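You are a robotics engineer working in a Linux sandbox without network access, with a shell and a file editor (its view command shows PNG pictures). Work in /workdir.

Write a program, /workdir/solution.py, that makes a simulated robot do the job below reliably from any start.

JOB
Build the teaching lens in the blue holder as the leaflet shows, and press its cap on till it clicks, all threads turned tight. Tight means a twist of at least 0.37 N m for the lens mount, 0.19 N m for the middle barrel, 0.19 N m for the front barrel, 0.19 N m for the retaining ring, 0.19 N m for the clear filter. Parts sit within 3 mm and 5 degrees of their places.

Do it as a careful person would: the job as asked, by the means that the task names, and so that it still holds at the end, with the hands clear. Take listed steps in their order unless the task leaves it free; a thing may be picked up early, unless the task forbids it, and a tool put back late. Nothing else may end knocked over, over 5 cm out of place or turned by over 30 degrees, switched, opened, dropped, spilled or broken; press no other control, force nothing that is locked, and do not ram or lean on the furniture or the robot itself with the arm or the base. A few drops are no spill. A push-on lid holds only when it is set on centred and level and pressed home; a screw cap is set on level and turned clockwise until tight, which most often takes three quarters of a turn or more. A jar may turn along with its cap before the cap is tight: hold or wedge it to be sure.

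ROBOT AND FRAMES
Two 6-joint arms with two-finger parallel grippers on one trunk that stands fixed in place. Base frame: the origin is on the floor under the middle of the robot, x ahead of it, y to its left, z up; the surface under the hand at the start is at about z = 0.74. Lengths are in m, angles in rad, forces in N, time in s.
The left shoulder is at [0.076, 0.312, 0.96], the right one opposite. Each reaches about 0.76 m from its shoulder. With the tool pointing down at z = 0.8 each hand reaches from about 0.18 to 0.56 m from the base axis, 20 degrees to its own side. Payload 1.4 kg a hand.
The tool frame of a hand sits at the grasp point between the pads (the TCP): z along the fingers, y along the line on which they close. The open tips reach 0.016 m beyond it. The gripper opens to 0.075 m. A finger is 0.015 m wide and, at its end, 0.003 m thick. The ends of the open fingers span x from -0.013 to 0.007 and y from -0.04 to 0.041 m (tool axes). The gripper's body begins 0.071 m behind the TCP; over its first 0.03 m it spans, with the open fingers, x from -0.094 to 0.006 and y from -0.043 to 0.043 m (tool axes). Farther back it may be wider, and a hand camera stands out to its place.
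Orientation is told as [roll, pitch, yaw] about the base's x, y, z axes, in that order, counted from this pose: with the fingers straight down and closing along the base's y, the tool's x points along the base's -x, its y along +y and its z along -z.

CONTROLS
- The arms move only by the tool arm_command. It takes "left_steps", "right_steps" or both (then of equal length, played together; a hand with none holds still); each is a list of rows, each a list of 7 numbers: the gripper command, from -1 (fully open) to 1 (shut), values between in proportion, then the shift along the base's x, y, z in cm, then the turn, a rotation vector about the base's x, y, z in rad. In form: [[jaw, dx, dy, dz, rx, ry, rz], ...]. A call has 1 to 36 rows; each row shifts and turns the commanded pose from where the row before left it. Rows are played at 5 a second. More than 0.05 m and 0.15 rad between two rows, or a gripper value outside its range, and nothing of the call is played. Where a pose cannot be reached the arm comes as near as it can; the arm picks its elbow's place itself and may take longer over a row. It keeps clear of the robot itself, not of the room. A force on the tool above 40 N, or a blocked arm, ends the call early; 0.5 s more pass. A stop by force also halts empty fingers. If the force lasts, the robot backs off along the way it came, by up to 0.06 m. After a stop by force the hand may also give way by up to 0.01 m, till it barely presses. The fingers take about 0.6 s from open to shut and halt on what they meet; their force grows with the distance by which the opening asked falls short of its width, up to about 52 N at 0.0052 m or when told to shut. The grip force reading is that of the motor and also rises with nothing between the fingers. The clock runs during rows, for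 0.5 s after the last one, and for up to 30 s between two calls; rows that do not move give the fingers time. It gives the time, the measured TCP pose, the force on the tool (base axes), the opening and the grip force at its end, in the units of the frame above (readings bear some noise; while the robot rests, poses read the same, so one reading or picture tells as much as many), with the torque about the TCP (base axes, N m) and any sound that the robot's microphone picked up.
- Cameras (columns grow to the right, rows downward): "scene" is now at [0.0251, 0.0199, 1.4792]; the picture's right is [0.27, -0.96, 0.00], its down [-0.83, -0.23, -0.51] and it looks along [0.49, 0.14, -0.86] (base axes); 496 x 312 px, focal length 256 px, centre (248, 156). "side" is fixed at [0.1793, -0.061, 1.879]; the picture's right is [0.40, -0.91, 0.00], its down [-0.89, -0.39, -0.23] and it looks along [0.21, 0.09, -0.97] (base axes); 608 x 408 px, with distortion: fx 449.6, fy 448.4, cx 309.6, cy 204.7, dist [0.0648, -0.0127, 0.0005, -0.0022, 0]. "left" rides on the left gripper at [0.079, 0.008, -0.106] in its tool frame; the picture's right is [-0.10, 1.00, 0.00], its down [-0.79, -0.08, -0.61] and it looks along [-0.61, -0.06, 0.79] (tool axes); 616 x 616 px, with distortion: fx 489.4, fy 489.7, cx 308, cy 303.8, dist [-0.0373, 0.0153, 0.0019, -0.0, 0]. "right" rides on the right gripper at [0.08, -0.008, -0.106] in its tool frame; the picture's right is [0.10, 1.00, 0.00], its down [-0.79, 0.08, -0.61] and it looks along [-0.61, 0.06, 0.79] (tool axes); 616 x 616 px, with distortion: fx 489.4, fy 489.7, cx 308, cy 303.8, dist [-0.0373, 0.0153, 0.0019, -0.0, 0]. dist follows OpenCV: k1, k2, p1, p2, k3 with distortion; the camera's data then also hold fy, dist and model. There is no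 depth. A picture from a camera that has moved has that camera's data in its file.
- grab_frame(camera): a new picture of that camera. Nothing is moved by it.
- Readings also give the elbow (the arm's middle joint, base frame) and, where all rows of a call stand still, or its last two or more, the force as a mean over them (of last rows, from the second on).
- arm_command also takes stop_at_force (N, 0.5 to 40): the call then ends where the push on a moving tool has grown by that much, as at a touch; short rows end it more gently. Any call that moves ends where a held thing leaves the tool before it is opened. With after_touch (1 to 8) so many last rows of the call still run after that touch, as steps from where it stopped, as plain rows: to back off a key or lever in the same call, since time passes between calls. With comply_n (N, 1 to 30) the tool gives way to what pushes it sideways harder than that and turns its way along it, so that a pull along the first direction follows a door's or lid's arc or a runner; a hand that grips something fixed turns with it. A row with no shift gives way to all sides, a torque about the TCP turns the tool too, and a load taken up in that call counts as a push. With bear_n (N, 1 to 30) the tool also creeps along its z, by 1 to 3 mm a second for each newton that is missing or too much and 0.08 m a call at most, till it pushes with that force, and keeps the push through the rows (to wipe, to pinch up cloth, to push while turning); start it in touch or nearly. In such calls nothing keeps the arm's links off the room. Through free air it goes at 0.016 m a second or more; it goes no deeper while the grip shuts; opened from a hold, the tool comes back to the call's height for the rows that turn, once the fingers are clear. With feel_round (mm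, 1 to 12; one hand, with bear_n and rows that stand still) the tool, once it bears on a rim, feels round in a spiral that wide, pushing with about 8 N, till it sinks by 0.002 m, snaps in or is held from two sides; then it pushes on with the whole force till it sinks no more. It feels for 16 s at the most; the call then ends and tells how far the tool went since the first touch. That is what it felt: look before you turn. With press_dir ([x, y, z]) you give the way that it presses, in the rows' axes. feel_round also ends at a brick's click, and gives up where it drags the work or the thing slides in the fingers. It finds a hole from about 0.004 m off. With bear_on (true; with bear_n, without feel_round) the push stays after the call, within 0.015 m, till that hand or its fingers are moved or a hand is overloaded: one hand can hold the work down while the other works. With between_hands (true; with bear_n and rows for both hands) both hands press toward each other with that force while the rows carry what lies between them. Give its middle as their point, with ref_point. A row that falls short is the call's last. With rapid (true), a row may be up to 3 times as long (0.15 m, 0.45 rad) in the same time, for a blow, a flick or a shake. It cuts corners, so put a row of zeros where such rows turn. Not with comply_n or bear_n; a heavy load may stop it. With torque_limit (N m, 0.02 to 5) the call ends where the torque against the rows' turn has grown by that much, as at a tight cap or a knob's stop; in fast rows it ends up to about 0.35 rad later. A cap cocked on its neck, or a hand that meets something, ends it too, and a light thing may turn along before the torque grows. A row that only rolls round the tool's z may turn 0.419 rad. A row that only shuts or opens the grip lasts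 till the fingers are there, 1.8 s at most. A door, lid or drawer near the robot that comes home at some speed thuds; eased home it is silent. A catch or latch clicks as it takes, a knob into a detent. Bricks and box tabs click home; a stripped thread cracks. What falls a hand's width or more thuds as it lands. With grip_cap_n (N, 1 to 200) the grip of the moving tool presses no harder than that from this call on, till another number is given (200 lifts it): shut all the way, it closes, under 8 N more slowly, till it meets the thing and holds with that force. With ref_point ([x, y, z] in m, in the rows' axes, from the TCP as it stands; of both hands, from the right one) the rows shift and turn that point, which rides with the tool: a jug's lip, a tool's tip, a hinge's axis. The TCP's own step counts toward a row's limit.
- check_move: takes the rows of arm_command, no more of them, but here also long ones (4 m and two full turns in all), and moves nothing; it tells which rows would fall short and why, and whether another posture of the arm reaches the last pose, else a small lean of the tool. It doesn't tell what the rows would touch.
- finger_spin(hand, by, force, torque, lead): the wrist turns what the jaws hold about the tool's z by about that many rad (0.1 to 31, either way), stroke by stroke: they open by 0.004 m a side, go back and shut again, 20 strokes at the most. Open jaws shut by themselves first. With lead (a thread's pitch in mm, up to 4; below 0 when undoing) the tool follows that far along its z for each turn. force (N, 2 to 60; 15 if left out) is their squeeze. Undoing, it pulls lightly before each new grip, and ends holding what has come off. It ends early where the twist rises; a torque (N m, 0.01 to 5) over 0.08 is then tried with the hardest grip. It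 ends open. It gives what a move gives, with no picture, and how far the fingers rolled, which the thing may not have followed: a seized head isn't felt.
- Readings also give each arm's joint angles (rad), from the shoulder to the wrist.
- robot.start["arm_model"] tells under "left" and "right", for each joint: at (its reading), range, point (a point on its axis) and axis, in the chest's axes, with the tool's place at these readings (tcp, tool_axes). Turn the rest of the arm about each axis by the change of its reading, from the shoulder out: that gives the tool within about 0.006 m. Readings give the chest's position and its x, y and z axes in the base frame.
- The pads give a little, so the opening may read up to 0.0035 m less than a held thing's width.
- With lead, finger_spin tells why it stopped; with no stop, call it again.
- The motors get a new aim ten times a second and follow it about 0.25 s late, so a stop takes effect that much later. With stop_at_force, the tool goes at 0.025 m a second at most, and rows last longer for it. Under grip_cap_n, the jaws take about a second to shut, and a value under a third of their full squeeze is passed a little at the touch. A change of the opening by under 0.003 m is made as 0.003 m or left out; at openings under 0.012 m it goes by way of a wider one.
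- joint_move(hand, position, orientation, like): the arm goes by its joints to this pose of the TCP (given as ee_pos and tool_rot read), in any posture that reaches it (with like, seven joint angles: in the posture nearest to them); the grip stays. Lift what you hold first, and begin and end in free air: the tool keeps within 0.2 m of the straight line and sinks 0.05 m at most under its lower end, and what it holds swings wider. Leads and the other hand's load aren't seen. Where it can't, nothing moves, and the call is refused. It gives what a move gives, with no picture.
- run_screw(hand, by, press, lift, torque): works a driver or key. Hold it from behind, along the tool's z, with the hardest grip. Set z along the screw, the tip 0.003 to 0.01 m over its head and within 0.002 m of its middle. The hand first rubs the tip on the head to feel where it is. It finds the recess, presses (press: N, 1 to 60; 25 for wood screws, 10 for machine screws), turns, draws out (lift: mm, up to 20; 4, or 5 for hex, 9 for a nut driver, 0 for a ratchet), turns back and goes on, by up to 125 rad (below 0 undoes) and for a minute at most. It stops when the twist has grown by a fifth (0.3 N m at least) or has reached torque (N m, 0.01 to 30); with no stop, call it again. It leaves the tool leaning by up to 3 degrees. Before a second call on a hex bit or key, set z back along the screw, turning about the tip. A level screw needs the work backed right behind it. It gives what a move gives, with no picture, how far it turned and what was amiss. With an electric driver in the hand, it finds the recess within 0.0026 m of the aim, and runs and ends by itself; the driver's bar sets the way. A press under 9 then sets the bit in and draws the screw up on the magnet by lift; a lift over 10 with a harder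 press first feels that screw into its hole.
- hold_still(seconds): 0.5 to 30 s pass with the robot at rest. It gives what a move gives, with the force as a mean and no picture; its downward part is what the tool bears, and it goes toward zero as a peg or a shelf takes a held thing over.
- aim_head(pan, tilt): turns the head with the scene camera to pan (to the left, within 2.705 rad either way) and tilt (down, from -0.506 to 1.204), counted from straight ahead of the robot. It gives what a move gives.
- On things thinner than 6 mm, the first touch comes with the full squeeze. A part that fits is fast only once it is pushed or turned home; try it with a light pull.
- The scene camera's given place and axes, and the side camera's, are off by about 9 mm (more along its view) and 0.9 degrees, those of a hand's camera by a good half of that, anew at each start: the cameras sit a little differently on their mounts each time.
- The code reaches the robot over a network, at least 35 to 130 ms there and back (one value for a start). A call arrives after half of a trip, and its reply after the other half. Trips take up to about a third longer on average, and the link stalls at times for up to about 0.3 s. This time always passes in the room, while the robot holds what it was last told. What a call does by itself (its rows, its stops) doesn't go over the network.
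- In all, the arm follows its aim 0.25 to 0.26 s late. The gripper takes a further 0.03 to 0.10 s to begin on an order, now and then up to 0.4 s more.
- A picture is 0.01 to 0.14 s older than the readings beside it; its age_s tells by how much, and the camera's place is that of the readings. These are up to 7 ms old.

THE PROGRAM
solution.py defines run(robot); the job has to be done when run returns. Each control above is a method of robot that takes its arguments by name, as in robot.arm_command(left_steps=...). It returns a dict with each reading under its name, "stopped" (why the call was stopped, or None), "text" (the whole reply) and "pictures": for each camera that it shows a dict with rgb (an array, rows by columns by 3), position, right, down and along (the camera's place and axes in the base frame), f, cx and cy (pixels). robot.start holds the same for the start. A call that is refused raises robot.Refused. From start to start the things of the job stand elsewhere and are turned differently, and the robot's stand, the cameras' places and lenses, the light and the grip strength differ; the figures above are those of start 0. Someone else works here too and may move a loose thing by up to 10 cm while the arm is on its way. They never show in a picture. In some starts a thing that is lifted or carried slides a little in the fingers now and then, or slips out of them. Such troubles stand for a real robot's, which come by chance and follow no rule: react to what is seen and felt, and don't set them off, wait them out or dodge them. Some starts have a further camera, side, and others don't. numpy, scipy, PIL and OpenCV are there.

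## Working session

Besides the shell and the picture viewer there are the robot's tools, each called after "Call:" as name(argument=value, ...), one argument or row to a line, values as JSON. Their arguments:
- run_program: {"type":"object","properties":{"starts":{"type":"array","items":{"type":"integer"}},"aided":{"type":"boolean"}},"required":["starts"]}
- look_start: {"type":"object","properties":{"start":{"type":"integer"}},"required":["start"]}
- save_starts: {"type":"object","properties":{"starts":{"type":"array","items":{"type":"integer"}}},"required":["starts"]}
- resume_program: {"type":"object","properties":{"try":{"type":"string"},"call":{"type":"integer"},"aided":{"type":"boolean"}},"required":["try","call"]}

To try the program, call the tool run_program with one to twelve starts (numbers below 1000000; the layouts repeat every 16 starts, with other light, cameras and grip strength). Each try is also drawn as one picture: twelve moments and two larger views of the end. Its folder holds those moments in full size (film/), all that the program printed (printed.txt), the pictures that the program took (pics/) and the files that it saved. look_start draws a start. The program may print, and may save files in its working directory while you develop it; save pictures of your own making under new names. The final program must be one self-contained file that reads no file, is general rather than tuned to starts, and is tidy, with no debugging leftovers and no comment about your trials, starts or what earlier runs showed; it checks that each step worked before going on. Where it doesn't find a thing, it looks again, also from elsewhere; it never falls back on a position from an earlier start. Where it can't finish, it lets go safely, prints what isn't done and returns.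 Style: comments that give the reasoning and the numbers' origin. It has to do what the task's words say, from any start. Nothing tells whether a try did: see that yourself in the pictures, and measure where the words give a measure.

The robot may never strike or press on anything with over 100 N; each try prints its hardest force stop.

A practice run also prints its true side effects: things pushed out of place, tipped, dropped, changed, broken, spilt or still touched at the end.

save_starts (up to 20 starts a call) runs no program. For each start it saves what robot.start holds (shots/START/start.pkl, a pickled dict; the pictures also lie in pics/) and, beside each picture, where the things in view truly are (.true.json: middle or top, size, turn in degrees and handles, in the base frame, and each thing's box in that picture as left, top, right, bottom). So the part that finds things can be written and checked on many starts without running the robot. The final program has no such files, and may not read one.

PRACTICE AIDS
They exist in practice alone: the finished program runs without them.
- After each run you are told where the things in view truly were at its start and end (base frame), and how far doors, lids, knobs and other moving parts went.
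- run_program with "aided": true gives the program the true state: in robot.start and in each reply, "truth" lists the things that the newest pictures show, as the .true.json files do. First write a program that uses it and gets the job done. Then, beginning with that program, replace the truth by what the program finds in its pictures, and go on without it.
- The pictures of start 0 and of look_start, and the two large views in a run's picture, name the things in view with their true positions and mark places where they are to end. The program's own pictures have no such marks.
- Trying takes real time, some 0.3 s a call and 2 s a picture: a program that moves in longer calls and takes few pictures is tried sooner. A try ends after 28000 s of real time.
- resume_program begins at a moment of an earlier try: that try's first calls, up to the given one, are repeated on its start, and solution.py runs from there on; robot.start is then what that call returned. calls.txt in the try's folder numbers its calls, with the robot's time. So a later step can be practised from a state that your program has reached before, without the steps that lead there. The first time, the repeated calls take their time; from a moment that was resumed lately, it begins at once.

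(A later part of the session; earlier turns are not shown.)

```bash
cd /workdir; cat src/c_vision.py
```

```text
# ----------------------------------------------------------------------------------------------
# Finding a known shape in a picture
# ----------------------------------------------------------------------------------------------

class View:
    """One picture with its lens. Points are in the camera's frame (right, down, along)."""

    def __init__(self, picture):
        self.rgb = picture["rgb"]
        self.rows, self.columns = self.rgb.shape[:2]
        self.f = np.array([picture["f"], picture.get("fy", picture["f"])], float)
        self.centre = np.array([picture["cx"], picture["cy"]], float)
        self.dist = np.array(picture.get("dist", np.zeros(5)), float)
        u, _, v = np.linalg.svd(np.column_stack([picture["right"], picture["down"], picture["along"]]))
        self.given = np.array(picture["position"], float), u @ v
        self.smooth = cv2.GaussianBlur(self.rgb.astype(np.float32), (0, 0), 0.6)
        self.blocked = np.zeros((self.rows, self.columns), np.uint8)
        # Edge direction as a doubled-angle vector of length 0..1, so that faint and strong edges of
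        # either polarity count alike. The square root evens out the grain; 0.07 is its slope.
        root = cv2.GaussianBlur(np.sqrt(self.smooth + 4), (0, 0), 0.8)
        gx, gy = cv2.Sobel(root, cv2.CV_32F, 1, 0) / 8, cv2.Sobel(root, cv2.CV_32F, 0, 1) / 8
        xx, xy, yy = (gx * gx).mean(2), (gx * gy).mean(2), (gy * gy).mean(2)
        self.directions = np.dstack([xx - yy, 2 * xy]) / (xx + yy + 0.07 ** 2)[..., None]

    def project(self, X):
        x, y = X[..., 0] / X[..., 2], X[..., 1] / X[..., 2]
        k1, k2, p1, p2, k3 = self.dist
        r = np.minimum(x * x + y * y, 2.0)
        gain = 1 + r * (k1 + r * (k2 + r * k3))
        return np.stack([x * gain + 2 * p1 * x * y + p2 * (r + 2 * x * x),
                         y * gain + 2 * p2 * x * y + p1 * (r + 2 * y * y)], -1) * self.f + self.centre

    def rays(self, pixels):
        K = np.array([[self.f[0], 0, self.centre[0]], [0, self.f[1], self.centre[1]], [0, 0, 1]])
        flat = cv2.undistortPoints(np.array(pixels, float).reshape(-1, 1, 2), K, self.dist).reshape(-1, 2)
        return np.column_stack([flat, np.ones(len(flat))])

    def trace(self, X, tangents):
        """Pixels and unit normals of edge points, and which of them the picture shows."""
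        pixels = self.project(X)
        t = self.project(X + 1e-4 * tangents) - pixels
        normals = np.column_stack([t[:, 1], -t[:, 0]]) / (np.linalg.norm(t, axis=1)[:, None] + 1e-12)
        return pixels, normals, self.shows(pixels) & (X[:, 2] > 0.02)

    def shows(self, pixels):
        ok = np.all((pixels > 4) & (pixels < [self.columns - 5, self.rows - 5]), axis=1)
        column, row = pixels[ok].round().astype(int).T
        ok[ok] = self.blocked[row, column] == 0
        return ok

    def block(self, X, grow):
        """Marks the convex hull of these points, and grow pixels around it, as hidden."""
        X = X[X[:, 2] > 0.01]
        if len(X) > 2:
            hull = cv2.convexHull(self.project(X).clip(-5000, 5000).round().astype(np.int32))
            cv2.fillConvexPoly(self.blocked, hull, 1)
            cv2.polylines(self.blocked, [hull], True, 1, 2 * grow + 1)

    def best_shift(self, pixels, normals, reach):
        """The shift, within reach pixels, at which the edge directions agree best, and its score."""
        field = cv2.copyMakeBorder(self.directions, reach, reach, reach, reach, cv2.BORDER_CONSTANT)
        size = 2 * reach + 1
        score = np.zeros((size, size), np.float32)
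        for (column, row), (nx, ny) in zip(pixels.round().astype(int), normals):
            window = field[row:row + size, column:column + size]
            score += (nx * nx - ny * ny) * window[..., 0] + 2 * nx * ny * window[..., 1]
        row, column = np.unravel_index(score.argmax(), score.shape)
        return score[row, column] / len(pixels), np.array([column - reach, row - reach], float)

    def nearest_edges(self, pixels, normals, reach):
        """For each point, the way along its normal to the nearest edge and that edge's clarity 0..1."""
        steps = np.arange(-reach - 1, reach + 1.01, 0.5)
        line = pixels[:, None] + normals[:, None] * steps[None, :, None]
        along = np.column_stack([-normals[:, 1], normals[:, 0]])[:, None]
        profile = sum(cv2.remap(self.smooth, (line + along * k).astype(np.float32), None, cv2.INTER_CUBIC,
                                borderMode=cv2.BORDER_REPLICATE) for k in (-1.2, 0, 1.2)) / 3
        slope = np.sqrt(((profile[:, 2:] - profile[:, :-2]) ** 2).mean(2))
        contrast = slope[:, 1:-1] ** 2 / (4 * (profile[:, 2:-2].mean(2).clip(0) + 4))
        peak = (slope[:, 1:-1] >= slope[:, :-2]) & (slope[:, 1:-1] > slope[:, 2:])
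        clarity = peak * contrast / (contrast + 0.15 ** 2)
        steps = steps[2:-2]
        j = (clarity * np.exp(-0.5 * (steps / (0.6 * reach)) ** 2)).argmax(1)
        i = np.arange(len(j))
        a, b, c = slope[i, j], slope[i, j + 1], slope[i, j + 2]
        return steps[j] + 0.5 * np.clip(0.5 * (a - c) / np.minimum(a - 2 * b + c, -1e-6), -0.5, 0.5), clarity[i, j]

    def pixels_per_metre(self, X, normals):
        """How far an edge moves along its normal as its point X moves."""
        g = normals * self.f / X[:, 2:]
        return np.column_stack([g, -(g * X[:, :2]).sum(1) / X[:, 2]])


def hidden_by(rings, X, eye):
    """Which points X a shape's rings hide from the eye (all in the shape's frame). The rings are
    shrunk by half a millimetre, or they would hide their own chamfered edges."""
    d = eye - X
    dz = np.where(abs(d[:, 2]) < 1e-9, 1e-9, d[:, 2])
    a, b, c = (d[:, :2] ** 2).sum(1) + 1e-12, (d[:, :2] * X[:, :2]).sum(1), (X[:, :2] ** 2).sum(1)
    hidden = np.zeros(len(X), bool)
    for inner, outer, z0, z1 in (rings + [0.5, -0.5, 0.5, -0.5]) * MM:
        ta, tb = (z0 - X[:, 2]) / dz, (z1 - X[:, 2]) / dz
        t0, t1 = np.maximum(np.minimum(ta, tb), 0), np.minimum(np.maximum(ta, tb), 1)
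        near, first, last = ((a * t + 2 * b) * t + c for t in (np.clip(-b / a, t0, t1), t0, t1))
        hidden |= (t1 > t0) & (near < outer ** 2) & (np.maximum(first, last) > max(inner, 0) ** 2)
    return hidden


def edge_points(shape, view, foot, axis, gap=3.0):
    """Points about gap pixels apart on the edges that face the camera, with pixels and normals, the
    edges' numbers, and the share of such points that is in the picture and not blocked."""
    F = shape.warp @ frame_of(axis)
    eye = -np.linalg.solve(F, foot)
    density = view.f[0] / norm(foot + axis * shape.height / 2) / gap
    azimuth, distance = math.atan2(eye[1], eye[0]), math.hypot(eye[0], eye[1])
    rows = []
    for number, edge in enumerate(shape.edges):
        r, z = edge[0] * MM, edge[1] * MM
        if len(edge) == 2:
            n = max(12, int(2 * math.pi * r * density))
            t = azimuth + (np.arange(n) + 0.5) * 2 * math.pi / n
            rows.append(np.column_stack([r * np.cos(t), r * np.sin(t), np.full(n, z),
                                         -np.sin(t), np.cos(t), np.zeros(n), np.full(n, number)]))
        elif distance > 1.3 * r:
            length = edge[2] * MM - z
            n = max(1, int(length * density * distance / norm(eye)))
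            for t in azimuth + np.array([-1, 1]) * math.acos(r / distance):
                rows.append([[r * math.cos(t), r * math.sin(t), z + length * (k + 0.5) / n, 0, 0, 1, number]
                             for k in range(n)])
    rows = np.vstack(rows)
    rows = rows[~hidden_by(shape.rings, rows[:, :3], eye)]
    X = rows[:, :3] @ F.T + foot
    pixels, normals, ok = view.trace(X, rows[:, 3:6] @ F.T)
    return X[ok], pixels[ok], normals[ok], rows[ok, 6].astype(int), ok.mean() if len(ok) else 0.0


class Fit:
    """A shape's pose in the camera's frame. information: the inverse covariance of the foot's place
    and of the axis's lean (about the x and y of frame_of). score: 0..1, how much of the edge was
    found. share: how much of it is in view. evidence: grows with the length of edge found beyond the
    0.35 that a wrong shape gets by chance, so a plain shape does not win over a richer one."""

    def __init__(self, foot, axis, information, matches, share):
        self.foot, self.axis, self.information, self.share = foot, axis, information, share
        self.score, self.evidence = float(matches.mean()), float((matches - 0.35).sum())


def refine(shape, view, foot, axis, lean=0.03):
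    """Draws a pose that is a few pixels off onto the edges (robust Gauss-Newton)."""
    first_foot, first_axis = foot, axis
    prior = np.array([1 / 0.01 ** 2] * 3 + [1 / lean ** 2] * 2)
    for reach in (5, 4, 3, 3, 2, 2, 2):
        X, pixels, normals, _, share = edge_points(shape, view, foot, axis)
        if len(X) < 15:
            return None
        way, clarity = view.nearest_edges(pixels, normals, reach)
        g, F = view.pixels_per_metre(X, normals), frame_of(axis)[:, :2]
        J = np.column_stack([g, np.cross(X - foot, g) @ F])
        back, step = np.r_[first_foot - foot, F.T @ np.cross(axis, first_axis)], np.zeros(5)
        for _ in range(4):
            weight = 0.5 * clarity / (1 + ((way - J @ step) / (0.3 * reach)) ** 2) ** 2
            information = (J.T * weight) @ J
            step = np.linalg.solve(information + np.diag(prior), J.T @ (weight * way) + prior * back)
        foot, axis = foot + step[:3], rot(F @ step[3:]) @ axis
    return Fit(foot, axis, information, clarity * np.exp(-0.5 * ((way - J @ step) / 0.7) ** 2), share)


def find(shape, view, foot, axis, reach, depth, lean=0.03):
    """Looks for a shape within reach pixels and a share depth of its distance from a guessed pose."""
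    guesses, middle = [], foot + axis * shape.height / 2
    # One step in distance moves the outline by about a pixel and a half.
    count = int(min(4, depth * shape.radius * view.f[0] / norm(middle) / 1.5 + 0.5))
    for scale in 1 + depth * np.arange(-count, count + 1) / max(count, 1):
        X, pixels, normals, _, _ = edge_points(shape, view, middle * scale - middle + foot, axis, 5)
        if len(X) >= 10:
            score, shift = view.best_shift(pixels, normals, reach)
            ray = view.rays(view.project(middle) + shift)[0]
            swing = rot(between(middle / norm(middle), ray / norm(ray)))
            guesses.append((score, swing @ (middle * scale - middle + foot), swing @ axis))
    guesses.sort(key=lambda guess: -guess[0])
    fits = [refine(shape, view, foot, axis, lean) for _, foot, axis in guesses[:3]]
    return max(filter(None, fits), key=lambda fit: fit.score, default=None)


def hull_points(shape, foot, axis):
    t = np.linspace(0, 2 * math.pi, 24, endpoint=False)
    circles = [np.column_stack([r * np.cos(t), r * np.sin(t), np.full(24, z)])
               for _, r, z0, z1 in shape.rings * MM for z in (z0, z1)]
    return np.vstack(circles) @ frame_of(axis).T + foot


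def tone(shape, view, foot, axis):
    """The colour just inside a shape's outline against that of the table just outside, which
    cancels light and colour cast: log ratios of green, of red to green, of green to blue, and of
    green in the middle of the top. The table is the brighter half of what lies around."""
    corners = cv2.convexHull(view.project(hull_points(shape, foot, axis)).astype(np.float32))[:, 0]
    outline = np.vstack([corners + (np.roll(corners, 1, 0) - corners) * t for t in (0, 0.33, 0.67)])
    centre, top = corners.mean(0), view.project(foot + axis * shape.height)
    middle = top + np.vstack([(outline - centre) * scale for scale in (0.15, 0.3)])
    samples = []
    for pixels in (centre + (outline - centre) * 0.93, centre + (outline - centre) * 1.25, middle):
        columns, rows = pixels[view.shows(pixels)].round().astype(int).T
        if len(rows) < 5:
            return np.full(4, 9.0)
        samples.append(view.smooth[rows, columns] + 8)
    wall, around, middle = samples
    table = np.median(around[around[:, 1] >= np.median(around[:, 1])], 0)
    red, green, blue = np.log(np.median(wall, 0) / table)
    return np.array([green, red - green, green - blue, math.log(np.median(middle[:, 1]) / table[1])])


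def has_colour(part, view, foot, axis):
    """Metal and glass mirror their surroundings, so brightness counts for less than hue. From straight
    above, a bare rim mirrors the lamp and outshines the table."""
    colour = np.minimum(tone(part.shape, view, foot, axis), [-0.2, 9, 9, 9])
    return norm(np.nan_to_num(colour - part.colour) * [1, 1.8, 2.2, 0.6]) < 0.85


def in_work_area(place):
    return WORK_X[0] < place[0] < WORK_X[1] and WORK_Y[0] < place[1] < WORK_Y[1]


def on_table(view, camera, pixel, height):
    """The foot (camera frame) of an upright thing whose point at this height shows at the pixel;
    None if that lies outside the work area or too far off to tell parts apart."""
    eye, axes = camera
    ray = view.rays(pixel)[0]
    drop = -(axes @ ray)[2]
    if drop < 0.1:
        return None
    foot = ray * (eye[2] - TABLE - height) / drop - axes[2] * height
    return foot if norm(foot) < 0.45 and in_work_area(eye + axes @ foot) else None


def identify(things, view, camera, pixel):
    """Which of these things stands on the table within about 3 cm of a pixel: (thing, fit) or None."""
    up, found = camera[1][2], []
    for thing in things:
        shape = thing.shape
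        foot = on_table(view, camera, pixel, shape.height / 2)
        if foot is None:
            continue
        X, pixels, normals, _, _ = edge_points(shape, view, foot, up, 6)
        if len(X) < 10:
            continue
        score, shift = view.best_shift(pixels, normals, int(0.036 * view.f[0] / norm(foot)))
        foot = on_table(view, camera, pixel + shift, shape.height / 2)
        if score > 0.25 and foot is not None and has_colour(thing, view, foot, up):
            fit = find(shape, view, foot, up, 6, 0.0)
            if fit is not None and fit.score > 0.42 and has_colour(thing, view, fit.foot, fit.axis):
                found.append((thing, fit))
    return max(found, key=lambda pair: pair[1].evidence, default=None)


def sightings(things, view, camera):
    """Tries these things wherever the unblocked part of a picture is rich in edges. Yields
    (thing, fit) for each that shows nearly whole."""
    things, tried = list(things), np.zeros_like(view.blocked)
    edges = np.linalg.norm(view.directions, axis=2)
    for _ in range(60):
        busy = cv2.GaussianBlur(cv2.resize(edges * (view.blocked == 0), None, fx=0.25, fy=0.25,
                                           interpolation=cv2.INTER_AREA), (0, 0), 3) * (tried[::4, ::4] == 0)
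        _, peak, _, (column, row) = cv2.minMaxLoc(busy)
        if peak < 0.22 or not things:
            return
        pixel = np.array([4 * column + 2, 4 * row + 2])
        found = identify(things, view, camera, pixel)
        if found is None:
            cv2.circle(tried, tuple(pixel.tolist()), 30, 1, -1)
            continue
        thing, fit = found
        view.block(hull_points(thing.shape, fit.foot, fit.axis), 4)
        if fit.share > 0.85:
            things.remove(thing)
            yield found


# The hand cameras' nominal mounts in the tool frame, and a finger's outline (mm; y from its pad) as
# those cameras show it.
MOUNT = {side: (np.array([0.0796, 0.0078 * s, -0.1063]), Rotation.from_matrix(
    np.array([[-0.0976 * s, 0.9952, 0], [-0.7868, -0.077 * s, -0.6124], [-0.6095, -0.06 * s, 0.7906]]).T
).as_matrix()) for side, s in SIDES.items()}
FINGER = np.array([[7.55, 19.97, -47.0], [6.73, 6.86, -13.48], [6.03, 2.42, 14.89],
                   [4.76, 0, 15.16], [-7.93, 0, 14.57], [-34.57, 0, -24.0]]) * MM
FINGER_EDGES = [(0, 1, 14), (1, 2, 8), (2, 3, 2), (3, 4, 5), (4, 5, 22)]  # corners, points on the edge
FINGER_HULLS = [np.array(hull) * MM for hull in (
    [(6, 2.5, 15), (5, 0, 15.2), (-8, 0, 14.6), (-8, 2.5, 14.6), (6.7, 7, -13.5), (6.7, 0, -13.5), (-27.5, 0, -13.5)],
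    [(6.7, 7, -13.5), (6.7, 0, -13.5), (-27.5, 0, -13.5), (8, 26, -60), (8, 0, -60), (-60, 0, -60)])]
WIDE_OPEN = 0.075
MOUNT_SPREAD = np.array([0.005] * 3 + [0.006] * 3)  # m, rad: "a good half" of 9 mm and 0.9 degrees


def mount_with(side, error):
    place, axes = MOUNT[side]
    return place + error[:3], rot(error[3:]) @ axes


def measure_mount(side, views):
    """The camera's true place on its gripper, from the outline of the open fingers. Returns the
    mount's error and its covariance."""
    points, tangents = [], []
    for mirror in ([1, 1, 1], [1, -1, 1]):
        for a, b, n in FINGER_EDGES:
            t = np.linspace(0.1, 0.9, n)[:, None]
            points.append((FINGER[a] * (1 - t) + FINGER[b] * t + [0, WIDE_OPEN / 2, 0]) * mirror)
            tangents.append(np.tile((FINGER[b] - FINGER[a]) / norm(FINGER[b] - FINGER[a]) * mirror, (n, 1)))
    points, tangents = np.vstack(points), np.vstack(tangents)

    def outline(view, error):
        place, axes = mount_with(side, error)
        X = (points - place) @ axes
        pixels, normals, ok = view.trace(X, tangents @ axes)
        g = view.pixels_per_metre(X, normals) @ axes.T
        return pixels[ok], normals[ok], -np.column_stack([g, np.cross(points - place, g)])[ok]

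    axes, guesses = MOUNT[side][1], []
    for view in views:
        view.blocked[:] = 0
        for depth in np.arange(-0.02, 0.021, 0.005):
            error = np.r_[axes[:, 2] * depth, 0, 0, 0]
            score, shift = view.best_shift(*outline(view, error)[:2], 60)
            error[:3] -= axes[:, :2] @ (shift / view.f) * 0.135  # the fingers' distance
            guesses.append((score, error))
    error = max(guesses, key=lambda guess: guess[0])[1]
    for reach in (8, 6, 4, 3, 2, 2, 2):
        found = []
        for view in views:
            pixels, normals, J = outline(view, error)
            found.append((J, *view.nearest_edges(pixels, normals, reach)))
        J, way, clarity = (np.concatenate(column) for column in zip(*found))
        step = np.zeros(6)
        for _ in range(4):
            weight = clarity / (1 + ((way - J @ step) / (0.4 * reach)) ** 2) ** 2 / len(views)
            information = (J.T * weight) @ J
            step = np.linalg.solve(information + np.diag(MOUNT_SPREAD ** -2),
                                   J.T @ (weight * way) - error / MOUNT_SPREAD ** 2)
        error = error + step
    # Neighbouring edge points share their errors, so only a fifth of the information is counted.
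    return error, np.linalg.inv(0.2 * information + np.diag(MOUNT_SPREAD ** -2))


def block_gripper(view, mount, opening):
    place, axes = mount
    for mirror in ([1, 1, 1], [1, -1, 1]):
        for hull in FINGER_HULLS:
            view.block(((hull + [0, opening / 2, 0]) * mirror - place) @ axes, 5)
    rail = np.array([[x, y, z] for y in (-0.08, 0.08) for x, z in ((0.008, -0.054), (0.008, -0.13))])
    view.block((rail - place) @ axes, 5)
```

```bash
cd /workdir; cat src/d_rig.py src/e_hand.py src/f_plan.py
```

```text
# ----------------------------------------------------------------------------------------------
# Calibration: where the hands and the things truly are
# ----------------------------------------------------------------------------------------------

class Rig:
    """The motors' readings are degrees off, so one Kalman filter learns both arms' errors together
    with the places of the things on the table, from every picture of a hand camera. Per arm: joint
    zeros, camera mount, shift and turn of the arm's foot, sag of the four loaded joints, and a small
    slack (play, whatever else is left) that holds only near the posture of the last picture."""

    ZEROS, MOUNT, FOOT, SAG, SLACK = (np.arange(a, b) for a, b in ((0, 6), (6, 12), (12, 18), (18, 22), (22, 28)))
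    SLACK_SPREAD = np.array([0.0006, 0.0009, 0.0006, 0.002, 0.002, 0.002])
    SPREAD = np.r_[[0.045] * 6, MOUNT_SPREAD, 0.015, 0.008, 0.008, [0.012] * 3,
                   0.0015, 0.0015, 0.005, 0.005, SLACK_SPREAD]
    USUAL_SAG = 0.0014, 0, 0.007, 0.006  # rad per N m

    def __init__(self):
        self.x, self.C = np.zeros(56 + 2 * len(THINGS)), np.eye(56 + 2 * len(THINGS))
        self.first = {"left": 0, "right": 28}
        self.last_posture = {side: np.zeros(6) for side in SIDES}
        for side in SIDES:
            self.forget(side)

    def forget(self, side):
        self.reset(self.first[side] + np.arange(28), 0.0, np.diag(self.SPREAD ** 2))
        self.x[self.first[side] + self.SAG] = self.USUAL_SAG

    def slots(self, thing):
        return 56 + 2 * THINGS.index(thing) + np.arange(2)

    def place(self, thing):
        return np.r_[self.x[self.slots(thing)], TABLE]

    def reset(self, slots, mean, covariance):
        self.x[slots] = mean
        self.C[slots, :] = self.C[:, slots] = 0
        self.C[np.ix_(slots, slots)] = covariance

    def put(self, thing, place, spread):
        self.reset(self.slots(thing), place[:2], np.eye(2) * spread ** 2)

    def mount(self, side):
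        return mount_with(side, self.x[self.first[side] + self.MOUNT])

    def slack_share(self, side, q):
        return math.exp(-norm(q - self.last_posture[side]) / 0.6)

    def chain(self, side, q):
        """The arm's chain at the motor angles q, its loads, and the tool's true pose."""
        x = self.x[self.first[side]:]
        loads = Chain(side, q).loads()[1:5]
        chain = Chain(side, q + x[self.ZEROS] + np.r_[0, x[self.SAG] * loads, 0])
        foot, slack = x[self.FOOT], x[self.SLACK] * self.slack_share(side, q)
        lean, origin = rot(foot[3:]), shoulder(side)
        return chain, loads, origin + lean @ (chain.p - origin) + foot[:3] + slack[:3], rot(slack[3:]) @ lean @ chain.R

    def tool(self, side, q):
        return self.chain(side, q)[2:]

    def motors_for(self, side, p, R):
        """The motor angles that bring the tool truly to p, R; None where it can't get there."""
        x, origin = self.x[self.first[side]:], shoulder(side)
        foot, q, sag, slack = x[self.FOOT], None, np.zeros(6), np.zeros(6)
        lean = rot(foot[3:])
        for _ in range(2):
            if q is not None:
                slack = x[self.SLACK] * self.slack_share(side, q)
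            q = inverse(side, origin + lean.T @ (p - slack[:3] - foot[:3] - origin), lean.T @ rot(-slack[3:]) @ R)
            if q is None:
                return None
            q = q - x[self.ZEROS]
            sag[1:5] = x[self.SAG] * Chain(side, q - sag).loads()[1:5]
            q = q - sag
        return q

    def new_posture(self, side, q):
        """Before a picture: the slack is forgotten as far as the arm has moved. Any move at all may
        take up the gears' play anew."""
        keep = self.slack_share(side, q) * (0.8 if norm(q - self.last_posture[side]) > 0.001 else 1)
        slots = self.first[side] + self.SLACK
        self.x[slots] *= keep
        self.C[slots, :] *= keep
        self.C[:, slots] *= keep
        self.C[slots, slots] += (1 - keep ** 2) * self.SLACK_SPREAD ** 2
        self.last_posture[side] = q

    def camera(self, side, q):
        """The camera's true pose, and how it (shift, turn) depends on the filter's state."""
        chain, loads, p, R = self.chain(side, q)
        place, axes = self.mount(side)
        eye, first = p + R @ place, self.first[side]
        joints = chain.jacobian(chain.p + chain.R @ place)
        J = np.zeros((6, len(self.x)))
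        J[:, first + self.ZEROS] = joints
        J[:, first + self.SAG] = joints[:, 1:5] * loads
        J[:, first + self.MOUNT] = np.kron(np.eye(2), R)
        for slots, pivot in ((self.FOOT, shoulder(side)), (self.SLACK, p)):
            J[:, first + slots] = np.block([[np.eye(3), -skew(eye - pivot)], [np.zeros((3, 3)), np.eye(3)]])
        return eye, R @ axes, J

    def expect(self, side, q, thing):
        """Foot and axis of an upright thing in the camera's frame, and their dependence on the state."""
        eye, axes, J = self.camera(side, q)
        ray = self.place(thing) - eye
        G = np.vstack([axes.T @ (skew(ray) @ J[3:] - J[:3]), -frame_of(axes[2])[:, :2].T @ axes.T @ J[3:]])
        G[:3, self.slots(thing)] = axes.T[:, :2]
        return axes.T @ ray, axes[2], G

    def learn(self, side, q, thing, fit, height):
        """Takes in a fit whose edges lie about this high above the foot, unless it contradicts what
        is known (chi-square over 30 with five degrees of freedom)."""
        F, middle = frame_of(fit.axis)[:, :2], fit.foot + fit.axis * height
        # Besides the grain, the shapes are good to about 0.15 mm, 0.3 % in size and 0.25 degrees.
        floor = np.diag([0.00015 ** 2] * 3 + [0.0045 ** 2] * 2)
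        floor[:3, :3] += np.outer(middle, middle) * 0.003 ** 2
        lever = np.eye(5)
        lever[:3, 3:] = skew(fit.axis * height) @ F
        noise = np.linalg.inv(0.3 * fit.information + np.diag([1e2] * 3 + [1] * 2)) + lever @ floor @ lever.T
        before = self.x.copy()
        for _ in range(2):
            foot, axis, G = self.expect(side, q, thing)
            miss = np.r_[fit.foot - foot, F.T @ np.cross(axis, fit.axis)] + G @ (self.x - before)
            spread = np.linalg.inv(G @ self.C @ G.T + noise)
            gain = self.C @ G.T @ spread
            self.x = before + gain @ miss
        if miss @ spread @ miss > 30:
            self.x = before
            return False
        self.C = self.C - gain @ G @ self.C
        self.C = (self.C + self.C.T) / 2
        return True


# ----------------------------------------------------------------------------------------------
# Moving a hand
# ----------------------------------------------------------------------------------------------

STIFFNESS = np.array([85.0, 85, 85, 10, 10, 10])  # N m per rad by which a joint trails its command


class Trouble(Exception):
    """A step did not go as it should."""


class DeadEnd(Exception):
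    """Trying again would not help."""


class Hand:
    """One arm, moved in true coordinates. Rows count from the last commanded pose, so that pose is
    kept track of (in the motors' terms); bias is what is added to make up for the joints' friction."""

    def __init__(self, job, side):
        self.job, self.rig, self.side = job, job.rig, side
        self.command = self.reading()
        self.bias = np.zeros(6)
        self.jaw = -1.0
        self.load = None  # the part in the fingers
        self.grasp = None  # its foot and axis in the tool's frame

    def read(self, name):
        return np.array(self.job.last[f"{self.side}_{name}"])

    def reading(self):
        return self.read("ee_pos"), Rotation.from_euler("xyz", self.read("tool_rot")).as_matrix() @ DOWN

    def joints(self):
        """The pose reading is less noisy than the joint readings, so the angles are taken from it."""
        q = inverse(self.side, *self.reading())
        return self.read("joint angles")[[0, 1, 3, 4, 5, 6]] if q is None else q

    def pose(self):
        return self.rig.tool(self.side, self.joints())

    def reaches(self, p, R, elbow=0.5):
        return in_range(self.rig.motors_for(self.side, p, R), elbow)

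    def send(self, rows, **options):
        """Returns why these rows were not played to their end, or None."""
        reply = self.job.call("arm_command", **{f"{self.side}_steps": [[float(v) for v in row] for row in rows]},
                              **options)
        return reply["stopped"] or next((key for key in reply if "out of reach" in key), None)

    def play(self, poses, push=0.0, **options):
        """Plays these true poses, one a row, pressing down with push newtons: each joint is asked
        on by as much as it yields to that force. Returns why the arm stopped early, or None."""
        steps, (p0, R0) = [], self.command
        q0 = inverse(self.side, p0, R0)
        for p, R in poses:
            q = self.rig.motors_for(self.side, p, R)
            if q is None:
                raise Trouble(f"the {self.side} hand can't reach {p.round(3)}")
            chain = Chain(self.side, q)
            chain = Chain(self.side, q - chain.jacobian(chain.p)[2] * push / STIFFNESS)
            p, R = chain.p + self.bias[:3], rot(self.bias[3:]) @ chain.R
            # Joints that go faster than 0.15 rad a row leave the arm swaying when the call ends.
            steps += line(p0, R0, p, R, 0.048, 0.145, 1 if q0 is None else np.abs(q - q0).max() / 0.15)
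            p0, R0, q0 = p, R, q
        while steps:
            batch, steps = [self.command] + steps[:36], steps[36:]
            rows = [[self.jaw, *(100 * (b[0] - a[0])), *rotvec(b[1] @ a[1].T)] for a, b in zip(batch, batch[1:])]
            self.command, why = batch[-1], self.send(rows, **options)
            if why:
                self.job.resync()
                return why
        return None

    def move(self, poses, push=0.0):
        why = self.play(poses, push)
        if why:
            raise Trouble(why)

    def go(self, p, R, step=0.012):
        self.move(line(*self.pose(), p, R, step, 0.12) + [(p, R)])

    def settle(self, p, R, point=np.zeros(3), within=0.0004, tries=3):
        """Goes to a pose nearby and corrects the command till this point of the tool rests in place."""
        if norm(self.pose()[0] - p) > 0.003:
            self.move([(p, R)] * 2)
        for _ in range(tries):
            now, axes = self.pose()
            miss, lean = p + R @ point - now - axes @ point, rotvec(R @ axes.T)
            if norm(miss[:2]) < within and abs(miss[2]) < 2 * within + 0.0004 and norm(lean) < 20 * within:
                return
            self.bias += 0.8 * np.r_[miss - np.cross(lean, R @ point), lean]
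            self.move([(p, R)] * 2)

    def set_jaws(self, opening):
        """On rubber the fingers overshoot and come back, which stops the call as if the part were lost."""
        self.jaw = jaw_command(opening)
        if self.send([[self.jaw, 0, 0, 0, 0, 0, 0]]):
            self.job.call("hold_still", seconds=0.5)
            self.job.resync()

    def grip(self, part, foot, firm=False):
        """Shuts the fingers on an upright part. To carry it they shut by only 1.8 mm more than its
        width, which gives about 15 N (rubber needs 3 mm and goes oval with more)."""
        self.set_jaws(0 if firm else 2 * part.wall - (0.003 if part.soft else 0.0018))
        p, R = self.pose()
        self.load, self.grasp = part, (R.T @ (foot - p), R[2])
        if abs(self.read("opening") - 2 * part.wall) > 0.005:
            raise Trouble(f"the fingers did not shut on the {part.name} as they should")

    def take(self, part, foot, yaw, tilt):
        """Grips a part that stands between the open fingers. An arm that its friction holds may creep
        on while they shut, and fingers that end too low would meet the lens, so the height is checked."""
        p, R = grip_pose(part, foot, yaw, tilt)
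        for tries_left in (2, 1, 0):
            self.settle(p, R, within=0.0007)
            self.grip(part, foot)
            if abs(self.pose()[0][2] - p[2]) < 0.002 or not tries_left:
                return
            self.let_go()

    def tip_height(self):
        """How high above the held part's foot the fingers end."""
        return float(((FINGER[2:5] - self.grasp[0]) @ self.grasp[1]).min())

    def let_go(self):
        """Takes the push off, so that the hand does not spring, and opens the fingers."""
        self.bias = np.zeros(6)
        self.play([self.pose()] * 2)
        self.set_jaws(jaw_gap(self.load.wall))
        self.load = None

    def held(self):
        """Foot and axis of the part in the fingers."""
        p, R = self.pose()
        return p + R @ self.grasp[0], R @ self.grasp[1]

    def pose_to_hold(self, foot, yaw):
        """The tool pose that has the held part upright with its foot at this place."""
        R = aim(0, 0.4)
        R = rot(between(R @ self.grasp[1], UP)) @ R
        R = turn(yaw - yaw_of(R)) @ R
        return foot - R @ self.grasp[0], R


def jaw_command(opening):
    return 1 - 2 * opening / WIDE_OPEN


def jaw_gap(radius):
    """The opening with which to come at a part: 6.5 mm to spare on either side."""
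    return min(WIDE_OPEN, 2 * radius + 0.013)


def line(p0, R0, p1, R1, step, angle, count=1):
    """Poses on the straight way from one pose to another, without the first."""
    w = rotvec(R1 @ R0.T)
    n = max(1, math.ceil(max(norm(p1 - p0) / step, norm(w) / angle, count)))
    return [(p0 + (p1 - p0) * k / n, rot(w * k / n) @ R0) for k in range(1, n + 1)]


# ----------------------------------------------------------------------------------------------
# Keeping clear of things
# ----------------------------------------------------------------------------------------------

FLOOR = TABLE + 0.044  # the top of the tallest part: hands travel above it, whatever stands there
STAND_FRONT, STAND_TOP = 0.175, 0.86  # the robot's own stand
PAD = np.array([-0.001, 0, 0.008])  # the middle of the fingers' ends: a held part's axis goes through it
# Cross-sections of a finger in mm: z, x from, x to, thickness.
FINGER_SECTIONS = [(15, -8, 6, 3), (8, -13, 6, 4), (0, -18, 6.5, 5), (-7, -23, 6.5, 6), (-14, -28, 7, 7.5),
                   (-24, -35, 7, 11.5), (-35, -43, 7, 15.5), (-47, -60, 8, 20), (-60, -94, 8, 26), (-71, -94, 8, 26)]
FINGER_POINTS = np.array([(x, y, z) for z, x0, x1, thick in FINGER_SECTIONS for y in (0, thick)
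                          for x in np.linspace(x0, x1, 2 + int((x1 - x0) / 14))]) * MM
# Balls (x, y, z, radius; mm) that cover the rails, the gripper's body, the camera and its stalk.
BODY_BALLS = np.array([(x, y, -78, 10) for x in (-88, -58, -28, 0) for y in (-36, -12, 12, 36)]
                      + [(-44, 0, z, 33) for z in (-100, -130, -160, -190)]
                      + [(x, 0, -106, 9) for x in (0, 15, 30, 45, 60)]
                      + [(x, y, z, r) for x, z, r in ((80, -108, 12), (91, -121, 14)) for y in (-12, 12)]) * MM


def tip_depth(tilt):
    """How far the fingers' lowest corner lies below PAD."""
    corners = FINGER[2:5] - PAD
    return float(np.max(corners[:, 0] * math.sin(tilt) + corners[:, 2] * math.cos(tilt)))


def grip_pose(part, foot, yaw, tilt):
    """The tool pose for gripping an upright part. A hand that leans far grips higher up, to keep its
    camera off the table."""
    R = aim(yaw, tilt)
    tip = max(part.tip, min(part.shape.height - 0.008, 0.1 * (tilt - 0.8)))
    return foot + UP * (tip + tip_depth(tilt)) - R @ PAD, R


def hand_balls(side, p, R, opening, load=None):
    """Balls (x, y, z, radius) that cover the hand, the forearm and what is held (points in the
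    tool's frame)."""
    finger = FINGER_POINTS + [0, opening / 2, 0]
    points = np.vstack([finger, finger * [1, -1, 1]] + ([] if load is None else [load]))
    balls = np.vstack([np.column_stack([points, np.zeros(len(points))]), BODY_BALLS])
    balls[:, :3] = balls[:, :3] @ R.T + p
    q = inverse(side, p, R)
    if q is None:
        return balls
    chain = Chain(side, q)
    elbow, wrist, last = chain.points[2:5]
    motor = last + 0.06 * SIDES[side] * chain.axes[4]
    arm = [motor] + [wrist + (elbow - wrist) * k / 6 for k in range(7)]
    return np.vstack([balls, np.column_stack([arm, np.full(len(arm), 0.045)])])


def corner_distance(out, over):
    return np.where((out > 0) & (over > 0), np.hypot(out, over), np.maximum(out, over))


def gap_to_posts(balls, posts):
    """The least distance to upright cylinders (x, y, radius, top); negative inside."""
    if not len(posts):
        return 1.0
    posts = np.array(posts)
    out = np.hypot(balls[:, :1] - posts[:, 0], balls[:, 1:2] - posts[:, 1]) - posts[:, 2]
    over = balls[:, 2:3] - posts[:, 3]
    return float((corner_distance(out, over) - balls[:, 3:]).min())


def gap_to_stand(balls):
    return float((corner_distance(balls[:, 0] - STAND_FRONT, balls[:, 2] - STAND_TOP) - balls[:, 3]).min())


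def lowest(balls):
    return float((balls[:, 2] - balls[:, 3]).min())
```

```bash
cd /workdir; cat src/g_bench.py src/h_planner.py
```

```text
# ----------------------------------------------------------------------------------------------
# Looking
# ----------------------------------------------------------------------------------------------

class Record:
    """How well a loose part is known. The leaflet's drawings can pass for parts, but only poorly or
    from one place, so a record is sure when the part has fitted well and from two places."""

    def __init__(self):
        self.score, self.eyes, self.sure = 0.0, [], False

    def note(self, score, eye):
        if all(norm(eye - other) > 0.07 for other in self.eyes):
            self.eyes.append(eye)
        self.score = max(self.score, score)
        self.sure = self.sure or len(self.eyes) > 1 and self.score > 0.55


class Bench:
    """What is known of the table, and the looking that keeps it up to date."""

    def __init__(self, robot):
        self.robot, self.last = robot, robot.start
        self.rig = Rig()
        self.hands = {side: Hand(self, side) for side in SIDES}
        self.loose = {}  # the records of the parts that have a place on the table
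        self.built = []
        self.stack = HOLDER.shape
        self.heard = ""

    def call(self, name, **arguments):
        reply = getattr(self.robot, name)(**arguments)
        self.heard += str(reply.get("heard", ""))
        if "clock" in reply:
            self.last = reply
        return reply

    def resync(self):
        """A stop sets the commands of both arms to their measured poses."""
        for hand in self.hands.values():
            hand.command, hand.bias = hand.reading(), np.zeros(6)

    def picture(self, hand):
        """A view from the hand at rest. Its pose is taken from the same readings that steer the
        arm, since the place given with the picture differs from them by a millimetre."""
        for _ in range(4):
            before = hand.read("ee_pos")
            self.call("hold_still", seconds=0.5)
            if norm(hand.read("ee_pos") - before) < 0.0005:
                break
        view = View(self.call("grab_frame", camera=hand.side)["pictures"][hand.side])
        view.q = hand.joints()
        self.rig.new_posture(hand.side, view.q)
        return view

    def shape_of(self, thing):
        return self.stack if thing is HOLDER else thing.shape

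    def block_hand(self, hand, view):
        place, axes = self.rig.mount(hand.side)
        view.blocked[:] = 0
        block_gripper(view, (place, axes), float(hand.read("opening")))
        if hand.load:
            view.block((hull_points(hand.load.shape, *hand.grasp) - place) @ axes, 4)

    def measure_load(self, hand, view):
        """Finds the part between the fingers, farther afield if it has slid."""
        part, (place, axes) = hand.load, self.rig.mount(hand.side)
        opening, shape = float(hand.read("opening")), part.shape
        if part.soft:
            shape = shape.squashed(axes[1], min(1.0, opening / (2 * part.wall)))
        view.blocked[:] = 0
        foot, axis = axes.T @ (hand.grasp[0] - place), axes.T @ hand.grasp[1]
        fits = [find(shape, view, foot, axis, 14, 0.03, 0.06)]
        if fits[0] is None or fits[0].score < 0.5:
            fits += [find(shape, view, foot, rot(axes[1] * swing) @ axis, 50, 0.1, 0.1) for swing in (-0.15, 0, 0.15)]
        fit = max(filter(None, fits), key=lambda fit: fit.score, default=None)
        say('  load', part.name, fit and ('score %.2f' % fit.score, len(fits), ((place + axes @ fit.foot - hand.grasp[0]) * 1e3).round(1).tolist(), np.degrees(np.cross(hand.grasp[1], axes @ fit.axis)).round(1).tolist()))  # DEV
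        if fit is None or fit.score < (0.35 if hand.read("finger_force") > 2 else 0.45) or opening < 1.2 * part.wall:
            raise Trouble(f"the {part.name} is not in the fingers")
        hand.grasp = place + axes @ fit.foot, axes @ fit.axis

    def take_in(self, hand, view, thing, fit):
        X = edge_points(self.shape_of(thing), view, fit.foot, fit.axis)[0]
        return len(X) > 0 and self.rig.learn(hand.side, view.q, thing, fit, float(np.mean((X - fit.foot) @ fit.axis)))

    def look(self, hand, view=None, seen=(), only=None):
        """Finds the known things where they are expected, nearest first since they hide one
        another, and learns from them. Returns their fits, with those already seen."""
        view, seen, rig = view or self.picture(hand), dict(seen), self.rig
        self.block_hand(hand, view)
        eye = rig.camera(hand.side, view.q)[0]
        for thing in only or sorted([HOLDER, *self.loose], key=lambda thing: norm(rig.place(thing) - eye)):
            shape = self.shape_of(thing)
            foot, axis, G = rig.expect(hand.side, view.q, thing)
            if foot[2] < 0.03 or norm(foot) > 0.45:
                continue
            X, _, _, _, share = edge_points(shape, view, foot, axis)
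            if thing not in seen and len(X) > 30 and share > (0.2 if thing is HOLDER and self.built else 0.55):
                middle = X.mean(0)
                F = frame_of(middle / norm(middle))
                A = F.T @ np.hstack([np.eye(3), -skew(middle - foot) @ frame_of(axis)[:, :2]]) @ G
                doubt = 3 * np.sqrt(np.diag(A @ rig.C @ A.T)) / norm(middle)
                reach = int(np.clip(max(doubt[:2]) * view.f[0], 7, 100))
                fit = find(shape, view, foot, axis, reach, min(doubt[2], 0.1))
                if (fit is not None and fit.score > 0.4
                        and (reach < 20 or thing is HOLDER or has_colour(thing, view, fit.foot, fit.axis))
                        and self.take_in(hand, view, thing, fit)):
                    seen[thing] = fit
                elif share > 0.8 and thing in self.loose and (not fit or fit.score < 0.3 or self.loose[thing].score < 0.6):
                    self.loose[thing] = Record()
                if thing is HOLDER or thing not in seen: say('  seen' if thing in seen else '  MISS', thing.name, fit and ('score %.2f share %.2f' % (fit.score, share), ((fit.foot + fit.axis * ((middle - foot) @ axis) - foot - axis * ((middle - foot) @ axis)) * 1e3).round(1).tolist()))  # DEV
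            if thing in seen:
                foot, axis = seen[thing].foot, seen[thing].axis
                if thing in self.loose:
                    self.loose[thing].note(seen[thing].score, eye)
            view.block(hull_points(shape, foot, axis), 3)
        return seen

    def scan(self, hand, view=None):
        """Like look, but also tells the parts in the picture by shape and colour alone, so that new,
        moved and mistaken ones are put right."""
        view, rig = view or self.picture(hand), self.rig
        seen = self.look(hand, view)
        self.block_hand(hand, view)
        view.block(hull_points(self.stack, *rig.expect(hand.side, view.q, HOLDER)[:2]), 4)
        eye, axes, _ = rig.camera(hand.side, view.q)
        wanted = [part for part in KIT if part not in self.built and part is not hand.load]
        for part, fit in list(sightings(wanted, view, (eye, axes))):
            foot, old = eye + axes @ fit.foot, self.loose.get(part, Record())
            beside = [other for other in self.loose if norm((rig.place(other) - foot)[:2])
                      < 0.7 * (other.shape.radius + part.shape.radius)]
            if any(other in seen and (other is part or seen[other].evidence > fit.evidence) for other in beside):
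                continue
            if part not in beside and fit.score < old.score + 0.05 * old.sure:
                continue
            if any(self.loose[other].score > fit.score for other in beside if other not in seen and other is not part):
                continue
            say('  NEW', part.name, '%.2f' % fit.score, foot.round(3), 'was %.2f' % old.score, [o.name for o in beside] or '')  # DEV
            for other in beside:
                del self.loose[other]
                seen.pop(other, None)
            rig.put(part, foot, 0.02)
            self.loose[part] = Record()
            view.blocked[:] = 0
            if self.take_in(hand, view, part, fit):
                seen[part] = fit
                self.loose[part].note(fit.score, eye)
            else: say('  (not on table)')  # DEV
        return seen

    def place_on_lens(self, hand, view, part):
        """The part's foot and lean, if it shows on the lens: on its axis, else perched on its top."""
        self.block_hand(hand, view)
        base, up, _ = self.rig.expect(hand.side, view.q, HOLDER)
        # The lens's own edges are left out, or its top would pass for the part.
        for pixel in edge_points(self.stack, view, base, up, 1.0)[1]:
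            cv2.circle(view.blocked, tuple(pixel.round().astype(int).tolist()), 2, 1, -1)
        top = max(self.stack.height, part.seat)
        leaning = [rot(frame_of(up) @ heading(a) * 0.2) @ up for a in np.arange(6) * math.pi / 3]
        for guesses in ([(z, up, 10, 0.0) for z in np.arange(part.seat, top + 0.005, 0.004)],
                        [(top, axis, 45, 0.06, 0.1) for axis in [up] + leaning]):
            fits = []
            for z, *guess in guesses:
                shape = Shape(np.vstack([part.shape.rings, self.stack.rings - np.array([0, 0, z, z]) / MM]),
                              part.shape.edges)
                shape.radius, shape.height = part.shape.radius, part.shape.height
                fits.append(find(shape, view, base + up * z, *guess))
            fits = [fit for fit in fits if fit and fit.score > 0.5 and (fit.foot - base) @ up > part.seat - 0.0025]
            if fits:
                fit = max(fits, key=lambda fit: fit.evidence)
                break
        else:
            return None
        # A picture tells directions better than distances, so the ray to the part's top is cut with
        # the axis, provided that it passes near.
        rim = fit.foot + fit.axis * part.shape.height
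        A = np.column_stack([up, -rim / norm(rim)])
        cut = np.linalg.lstsq(A, -base, rcond=None)[0]
        offset = self.rig.camera(hand.side, view.q)[1] @ (fit.foot - base)
        if norm(A @ cut + base) < 0.002 and abs(norm(rim) - cut[1]) < 0.005:
            offset = UP * (cut[0] - part.shape.height)
        say('  on lens', part.name, 'score %.2f z %.1f aside %.1f lean %.1f depth %.1f' % (fit.score, offset[2] * 1e3, norm(A @ cut + base) * 1e3, math.degrees(norm(between(up, fit.axis))), (norm(rim) - cut[1]) * 1e3), (offset * 1e3).round(1))  # DEV
        return self.rig.place(HOLDER) + offset, norm(between(up, fit.axis))


# ----------------------------------------------------------------------------------------------
# Planning ways and grips
# ----------------------------------------------------------------------------------------------

PARK = {side: (np.array([0.24, 0.52 * s, 0.96]), aim(0.6 * s, 0)) for side, s in SIDES.items()}
RELAY_TILTS = np.r_[np.arange(0.35, 0.8, 0.08), np.arange(0.8, 1.05, 0.03)]


def lens_height(part):
    """The height of the lens when it is this part's turn."""
    return max([HOLDER.shape.height] + [p.seat + p.shape.height for p in KIT[:KIT.index(part)]])


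def clear_height(side, p, R):
    """How far a gripping pose has to rise for the hand and its part to be above all parts."""
    return FLOOR + 0.014 - min(TABLE, lowest(hand_balls(side, p, R, WIDE_OPEN)))


class Planner(Bench):
    def posts(self, without=(), top=0.0):
        """What stands on the table, as upright cylinders; the lens at least as tall as top."""
        x, y, _ = self.rig.place(HOLDER)
        posts = [(x, y, 0.044, TABLE + 0.024), (x, y, 0.03, TABLE + max(top, self.stack.height))]
        posts += [(x, y + d, 0.016, TABLE + 0.009) for d in (-0.055, 0.055)]  # the holder's two tabs
        return posts + [(*self.rig.place(part)[:2], part.shape.radius, TABLE + part.shape.height)
                        for part in self.loose if part not in without]

    def travel_gap(self, hand, p, R):
        load = hull_points(hand.load.shape, *hand.grasp)[::2] if hand.load else None
        balls = hand_balls(hand.side, p, R, 2 * hand.load.wall if hand.load else WIDE_OPEN, load)
        return min(gap_to_posts(balls, self.posts()[1:2]), gap_to_stand(balls), lowest(balls) - FLOOR + 0.006)

    def route(self, hand, start, goal):
        """Corners of the shortest way found above the parts and clear of the lens, or None. It keeps
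        18 mm off if it can, else 8 mm; less only near an end that is itself nearer."""
        ends = [(p, self.travel_gap(hand, p, R) - 0.002) for p, R in (start, goal)]

        def detours(p, R):
            out, corners = heading(bearing(hand.side, p)), []
            for z in [p[2]] + [z for z in np.arange(0.83, 1.0, 0.025) if z > p[2]]:
                for shift in (0 * out, -0.07 * out, -0.14 * out, 0.07 * np.cross(UP, out), -0.07 * np.cross(UP, out)):
                    if hand.reaches(np.r_[p[:2], z] + shift, R, 0.36):
                        corners.append((np.r_[p[:2], z] + shift, R))
            return corners

        def free(a, b, clearance):
            poses = line(*a, *b, 0.012, 0.1)
            for p, R in poses[2::4] + poses[::4] + poses[1::2]:
                need = min([clearance] + [gap + 0.2 * norm(p - end) for end, gap in ends])
                if self.travel_gap(hand, p, R) < need or not hand.reaches(p, R, 0.36):
                    return False
            return True

        if free(start, goal, 0.018):
            return [goal]
        for clearance in (0.018, 0.008):
            firsts = [corner for corner in detours(*start) if free(start, corner, clearance)]
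            lasts = [corner for corner in detours(*goal) if free(corner, goal, clearance)]
            ways = [[start, a, b, goal] for a in firsts for b in lasts]
            for way in sorted(ways, key=lambda way: sum(norm(a[0] - b[0]) for a, b in zip(way, way[1:]))):
                if free(way[1], way[2], clearance):
                    return way[1:]
        return None

    def travel(self, hand, p, R):
        """Moves a hand through free air. Only one arm works at a time; the other waits aside."""
        other = self.hands["left" if hand.side == "right" else "right"]
        if p is not PARK[hand.side][0] and norm(other.pose()[0] - PARK[other.side][0]) > 0.06:
            self.travel(other, *PARK[other.side])
        start = hand.pose()
        corners = self.route(hand, start, (p, R))
        if corners is None:
            raise Trouble(f"no free way for the {hand.side} hand to {p.round(3)}")
        hand.bias = np.zeros(6)
        poses = []
        for a, b in zip([start] + corners, corners):
            poses += line(*a, *b, 0.03, 0.12) + [b]  # a still row, so that the corner isn't cut
        hand.move(poses + [(p, R)])

    def viewpoint(self, hand, target, yaw, tilt, distance):
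        """The tool pose from which the target shows in the free upper part of the picture."""
        R = aim(yaw, tilt)
        place, axes = self.rig.mount(hand.side)
        ray = axes @ [0, -0.33, 1]
        return target - R @ (place + ray / norm(ray) * distance), R

    def go_to_see(self, hand, target, swing=0.0, tilt=-0.3, distance=0.34):
        """Brings the camera to look at a place, as steeply as the arm allows. False if it can't."""
        hand.jaw = -1.0
        for tilt in np.arange(tilt, 0.75, 0.1):
            pose = self.viewpoint(hand, target, bearing(hand.side, target) + swing, tilt, distance)
            if hand.reaches(*pose) and self.travel_gap(hand, *pose) > 0.03 and self.route(hand, hand.pose(), pose):
                self.travel(hand, *pose)
                return True
        return False

    def grip_gap(self, hand, p, R, opening, posts):
        """The room around the open hand on its way down to a grip; negative if that's out of reach."""
        balls = hand_balls(hand.side, p, R, opening)
        body = balls[balls[:, 3] > 0]
        if not (lowest(body) > TABLE + 0.001 and hand.reaches(p, R, 0.45)
                and hand.reaches(p + UP * clear_height(hand.side, p, R), R, 0.4)):
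            return -1.0
        # The arm is modelled more coarsely than the fingers, so stand and lens get a wider berth.
        return min(gap_to_stand(balls) - 0.005, gap_to_posts(body, posts[1:2]) - 0.008,
                   *(gap_to_posts(balls + [0, 0, z, 0], posts) for z in (0, 0.015)))

    def best_grip(self, hand, part, foot, tilts, posts, room=0.003):
        """(cost, yaw, tilt) of the best way to take a part, or None. Wanted: 12 mm of room, the
        first of the tilts, the hand in line with the arm, and the elbow not nearly straight."""
        grips = []
        for rank, tilt in enumerate(tilts):
            for swing in sorted(np.arange(-1.5, 1.51, 0.15), key=abs):
                cost = 0.2 * abs(swing) + 0.1 * rank
                if grips and cost >= min(grips)[0]:
                    break
                yaw = bearing(hand.side, foot) + swing
                pose = grip_pose(part, foot, yaw, tilt)
                gap = self.grip_gap(hand, *pose, jaw_gap(part.wall), posts)
                if gap > room:
                    elbow = self.rig.motors_for(hand.side, *pose)[2]
                    grips.append((cost + 100 * max(0.0, 0.012 - gap) + 2 * max(0.0, 0.7 - elbow), yaw, tilt))
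        return min(grips, default=None)

    def building_tilts(self, part):
        """Tilts with which the left hand can bring this part onto the lens and turn it there."""
        hand, place = self.hands["left"], self.rig.place(HOLDER)
        swing = 0.6 if part.fit == "thread" else 0
        for tilt in np.arange(0.42, 0.7, 0.04):
            if all(hand.reaches(*grip_pose(part, place + UP * (lens_height(part) + 0.015), bearing("left", place) + s,
                                           tilt), 0.65) for s in (-swing, swing)):
                break
        return [tilt, tilt + 0.05, tilt + 0.1]

    def relay_grips(self, part, posts, room=0.003):
        """(cost, yaw, tilt, side) for each hand that can take the part at all, the best first."""
        foot = self.rig.place(part)
        grips = [(self.best_grip(hand, part, foot, RELAY_TILTS, posts, room), side) for side, hand in self.hands.items()]
        return sorted((*grip, side) for grip, side in grips if grip)

    def free_spot(self, hand, part, tilt, away_from=None):
        """A place and yaw where this hand can set the part down, such that the left one can take it
        up when its turn comes. It keeps to x < 0.56, well in front of the leaflet."""
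        left, now, then = self.hands["left"], self.posts([part]), self.posts([part], lens_height(part))
        spots = []
        for x in np.arange(0.28, 0.56, 0.02):
            for y in np.arange(-0.2, 0.6, 0.02):
                spot = np.array([x, y, TABLE])
                room = gap_to_posts(np.array([[x, y, TABLE, part.shape.radius]]), now)
                far = max(norm((spot - shoulder(side))[:2]) for side in ("left", hand.side))
                if room > 0.018 and far < 0.55 and (away_from is None or norm(spot - away_from) > 0.22):
                    spots.append((norm(spot - self.rig.place(part)) * 0.5 + 2 * max(0.0, far - 0.47)
                                  + 6 * max(0.0, 0.05 - room), x, y))
        tilts = self.building_tilts(part)[:1]
        for _, x, y in sorted(spots):
            spot = np.array([x, y, TABLE])
            down = self.best_grip(hand, part, spot, [tilt], now, 0.008)
            if down and self.best_grip(left, part, spot, tilts, then, 0.008):
                return spot, down[1]
        return None
```

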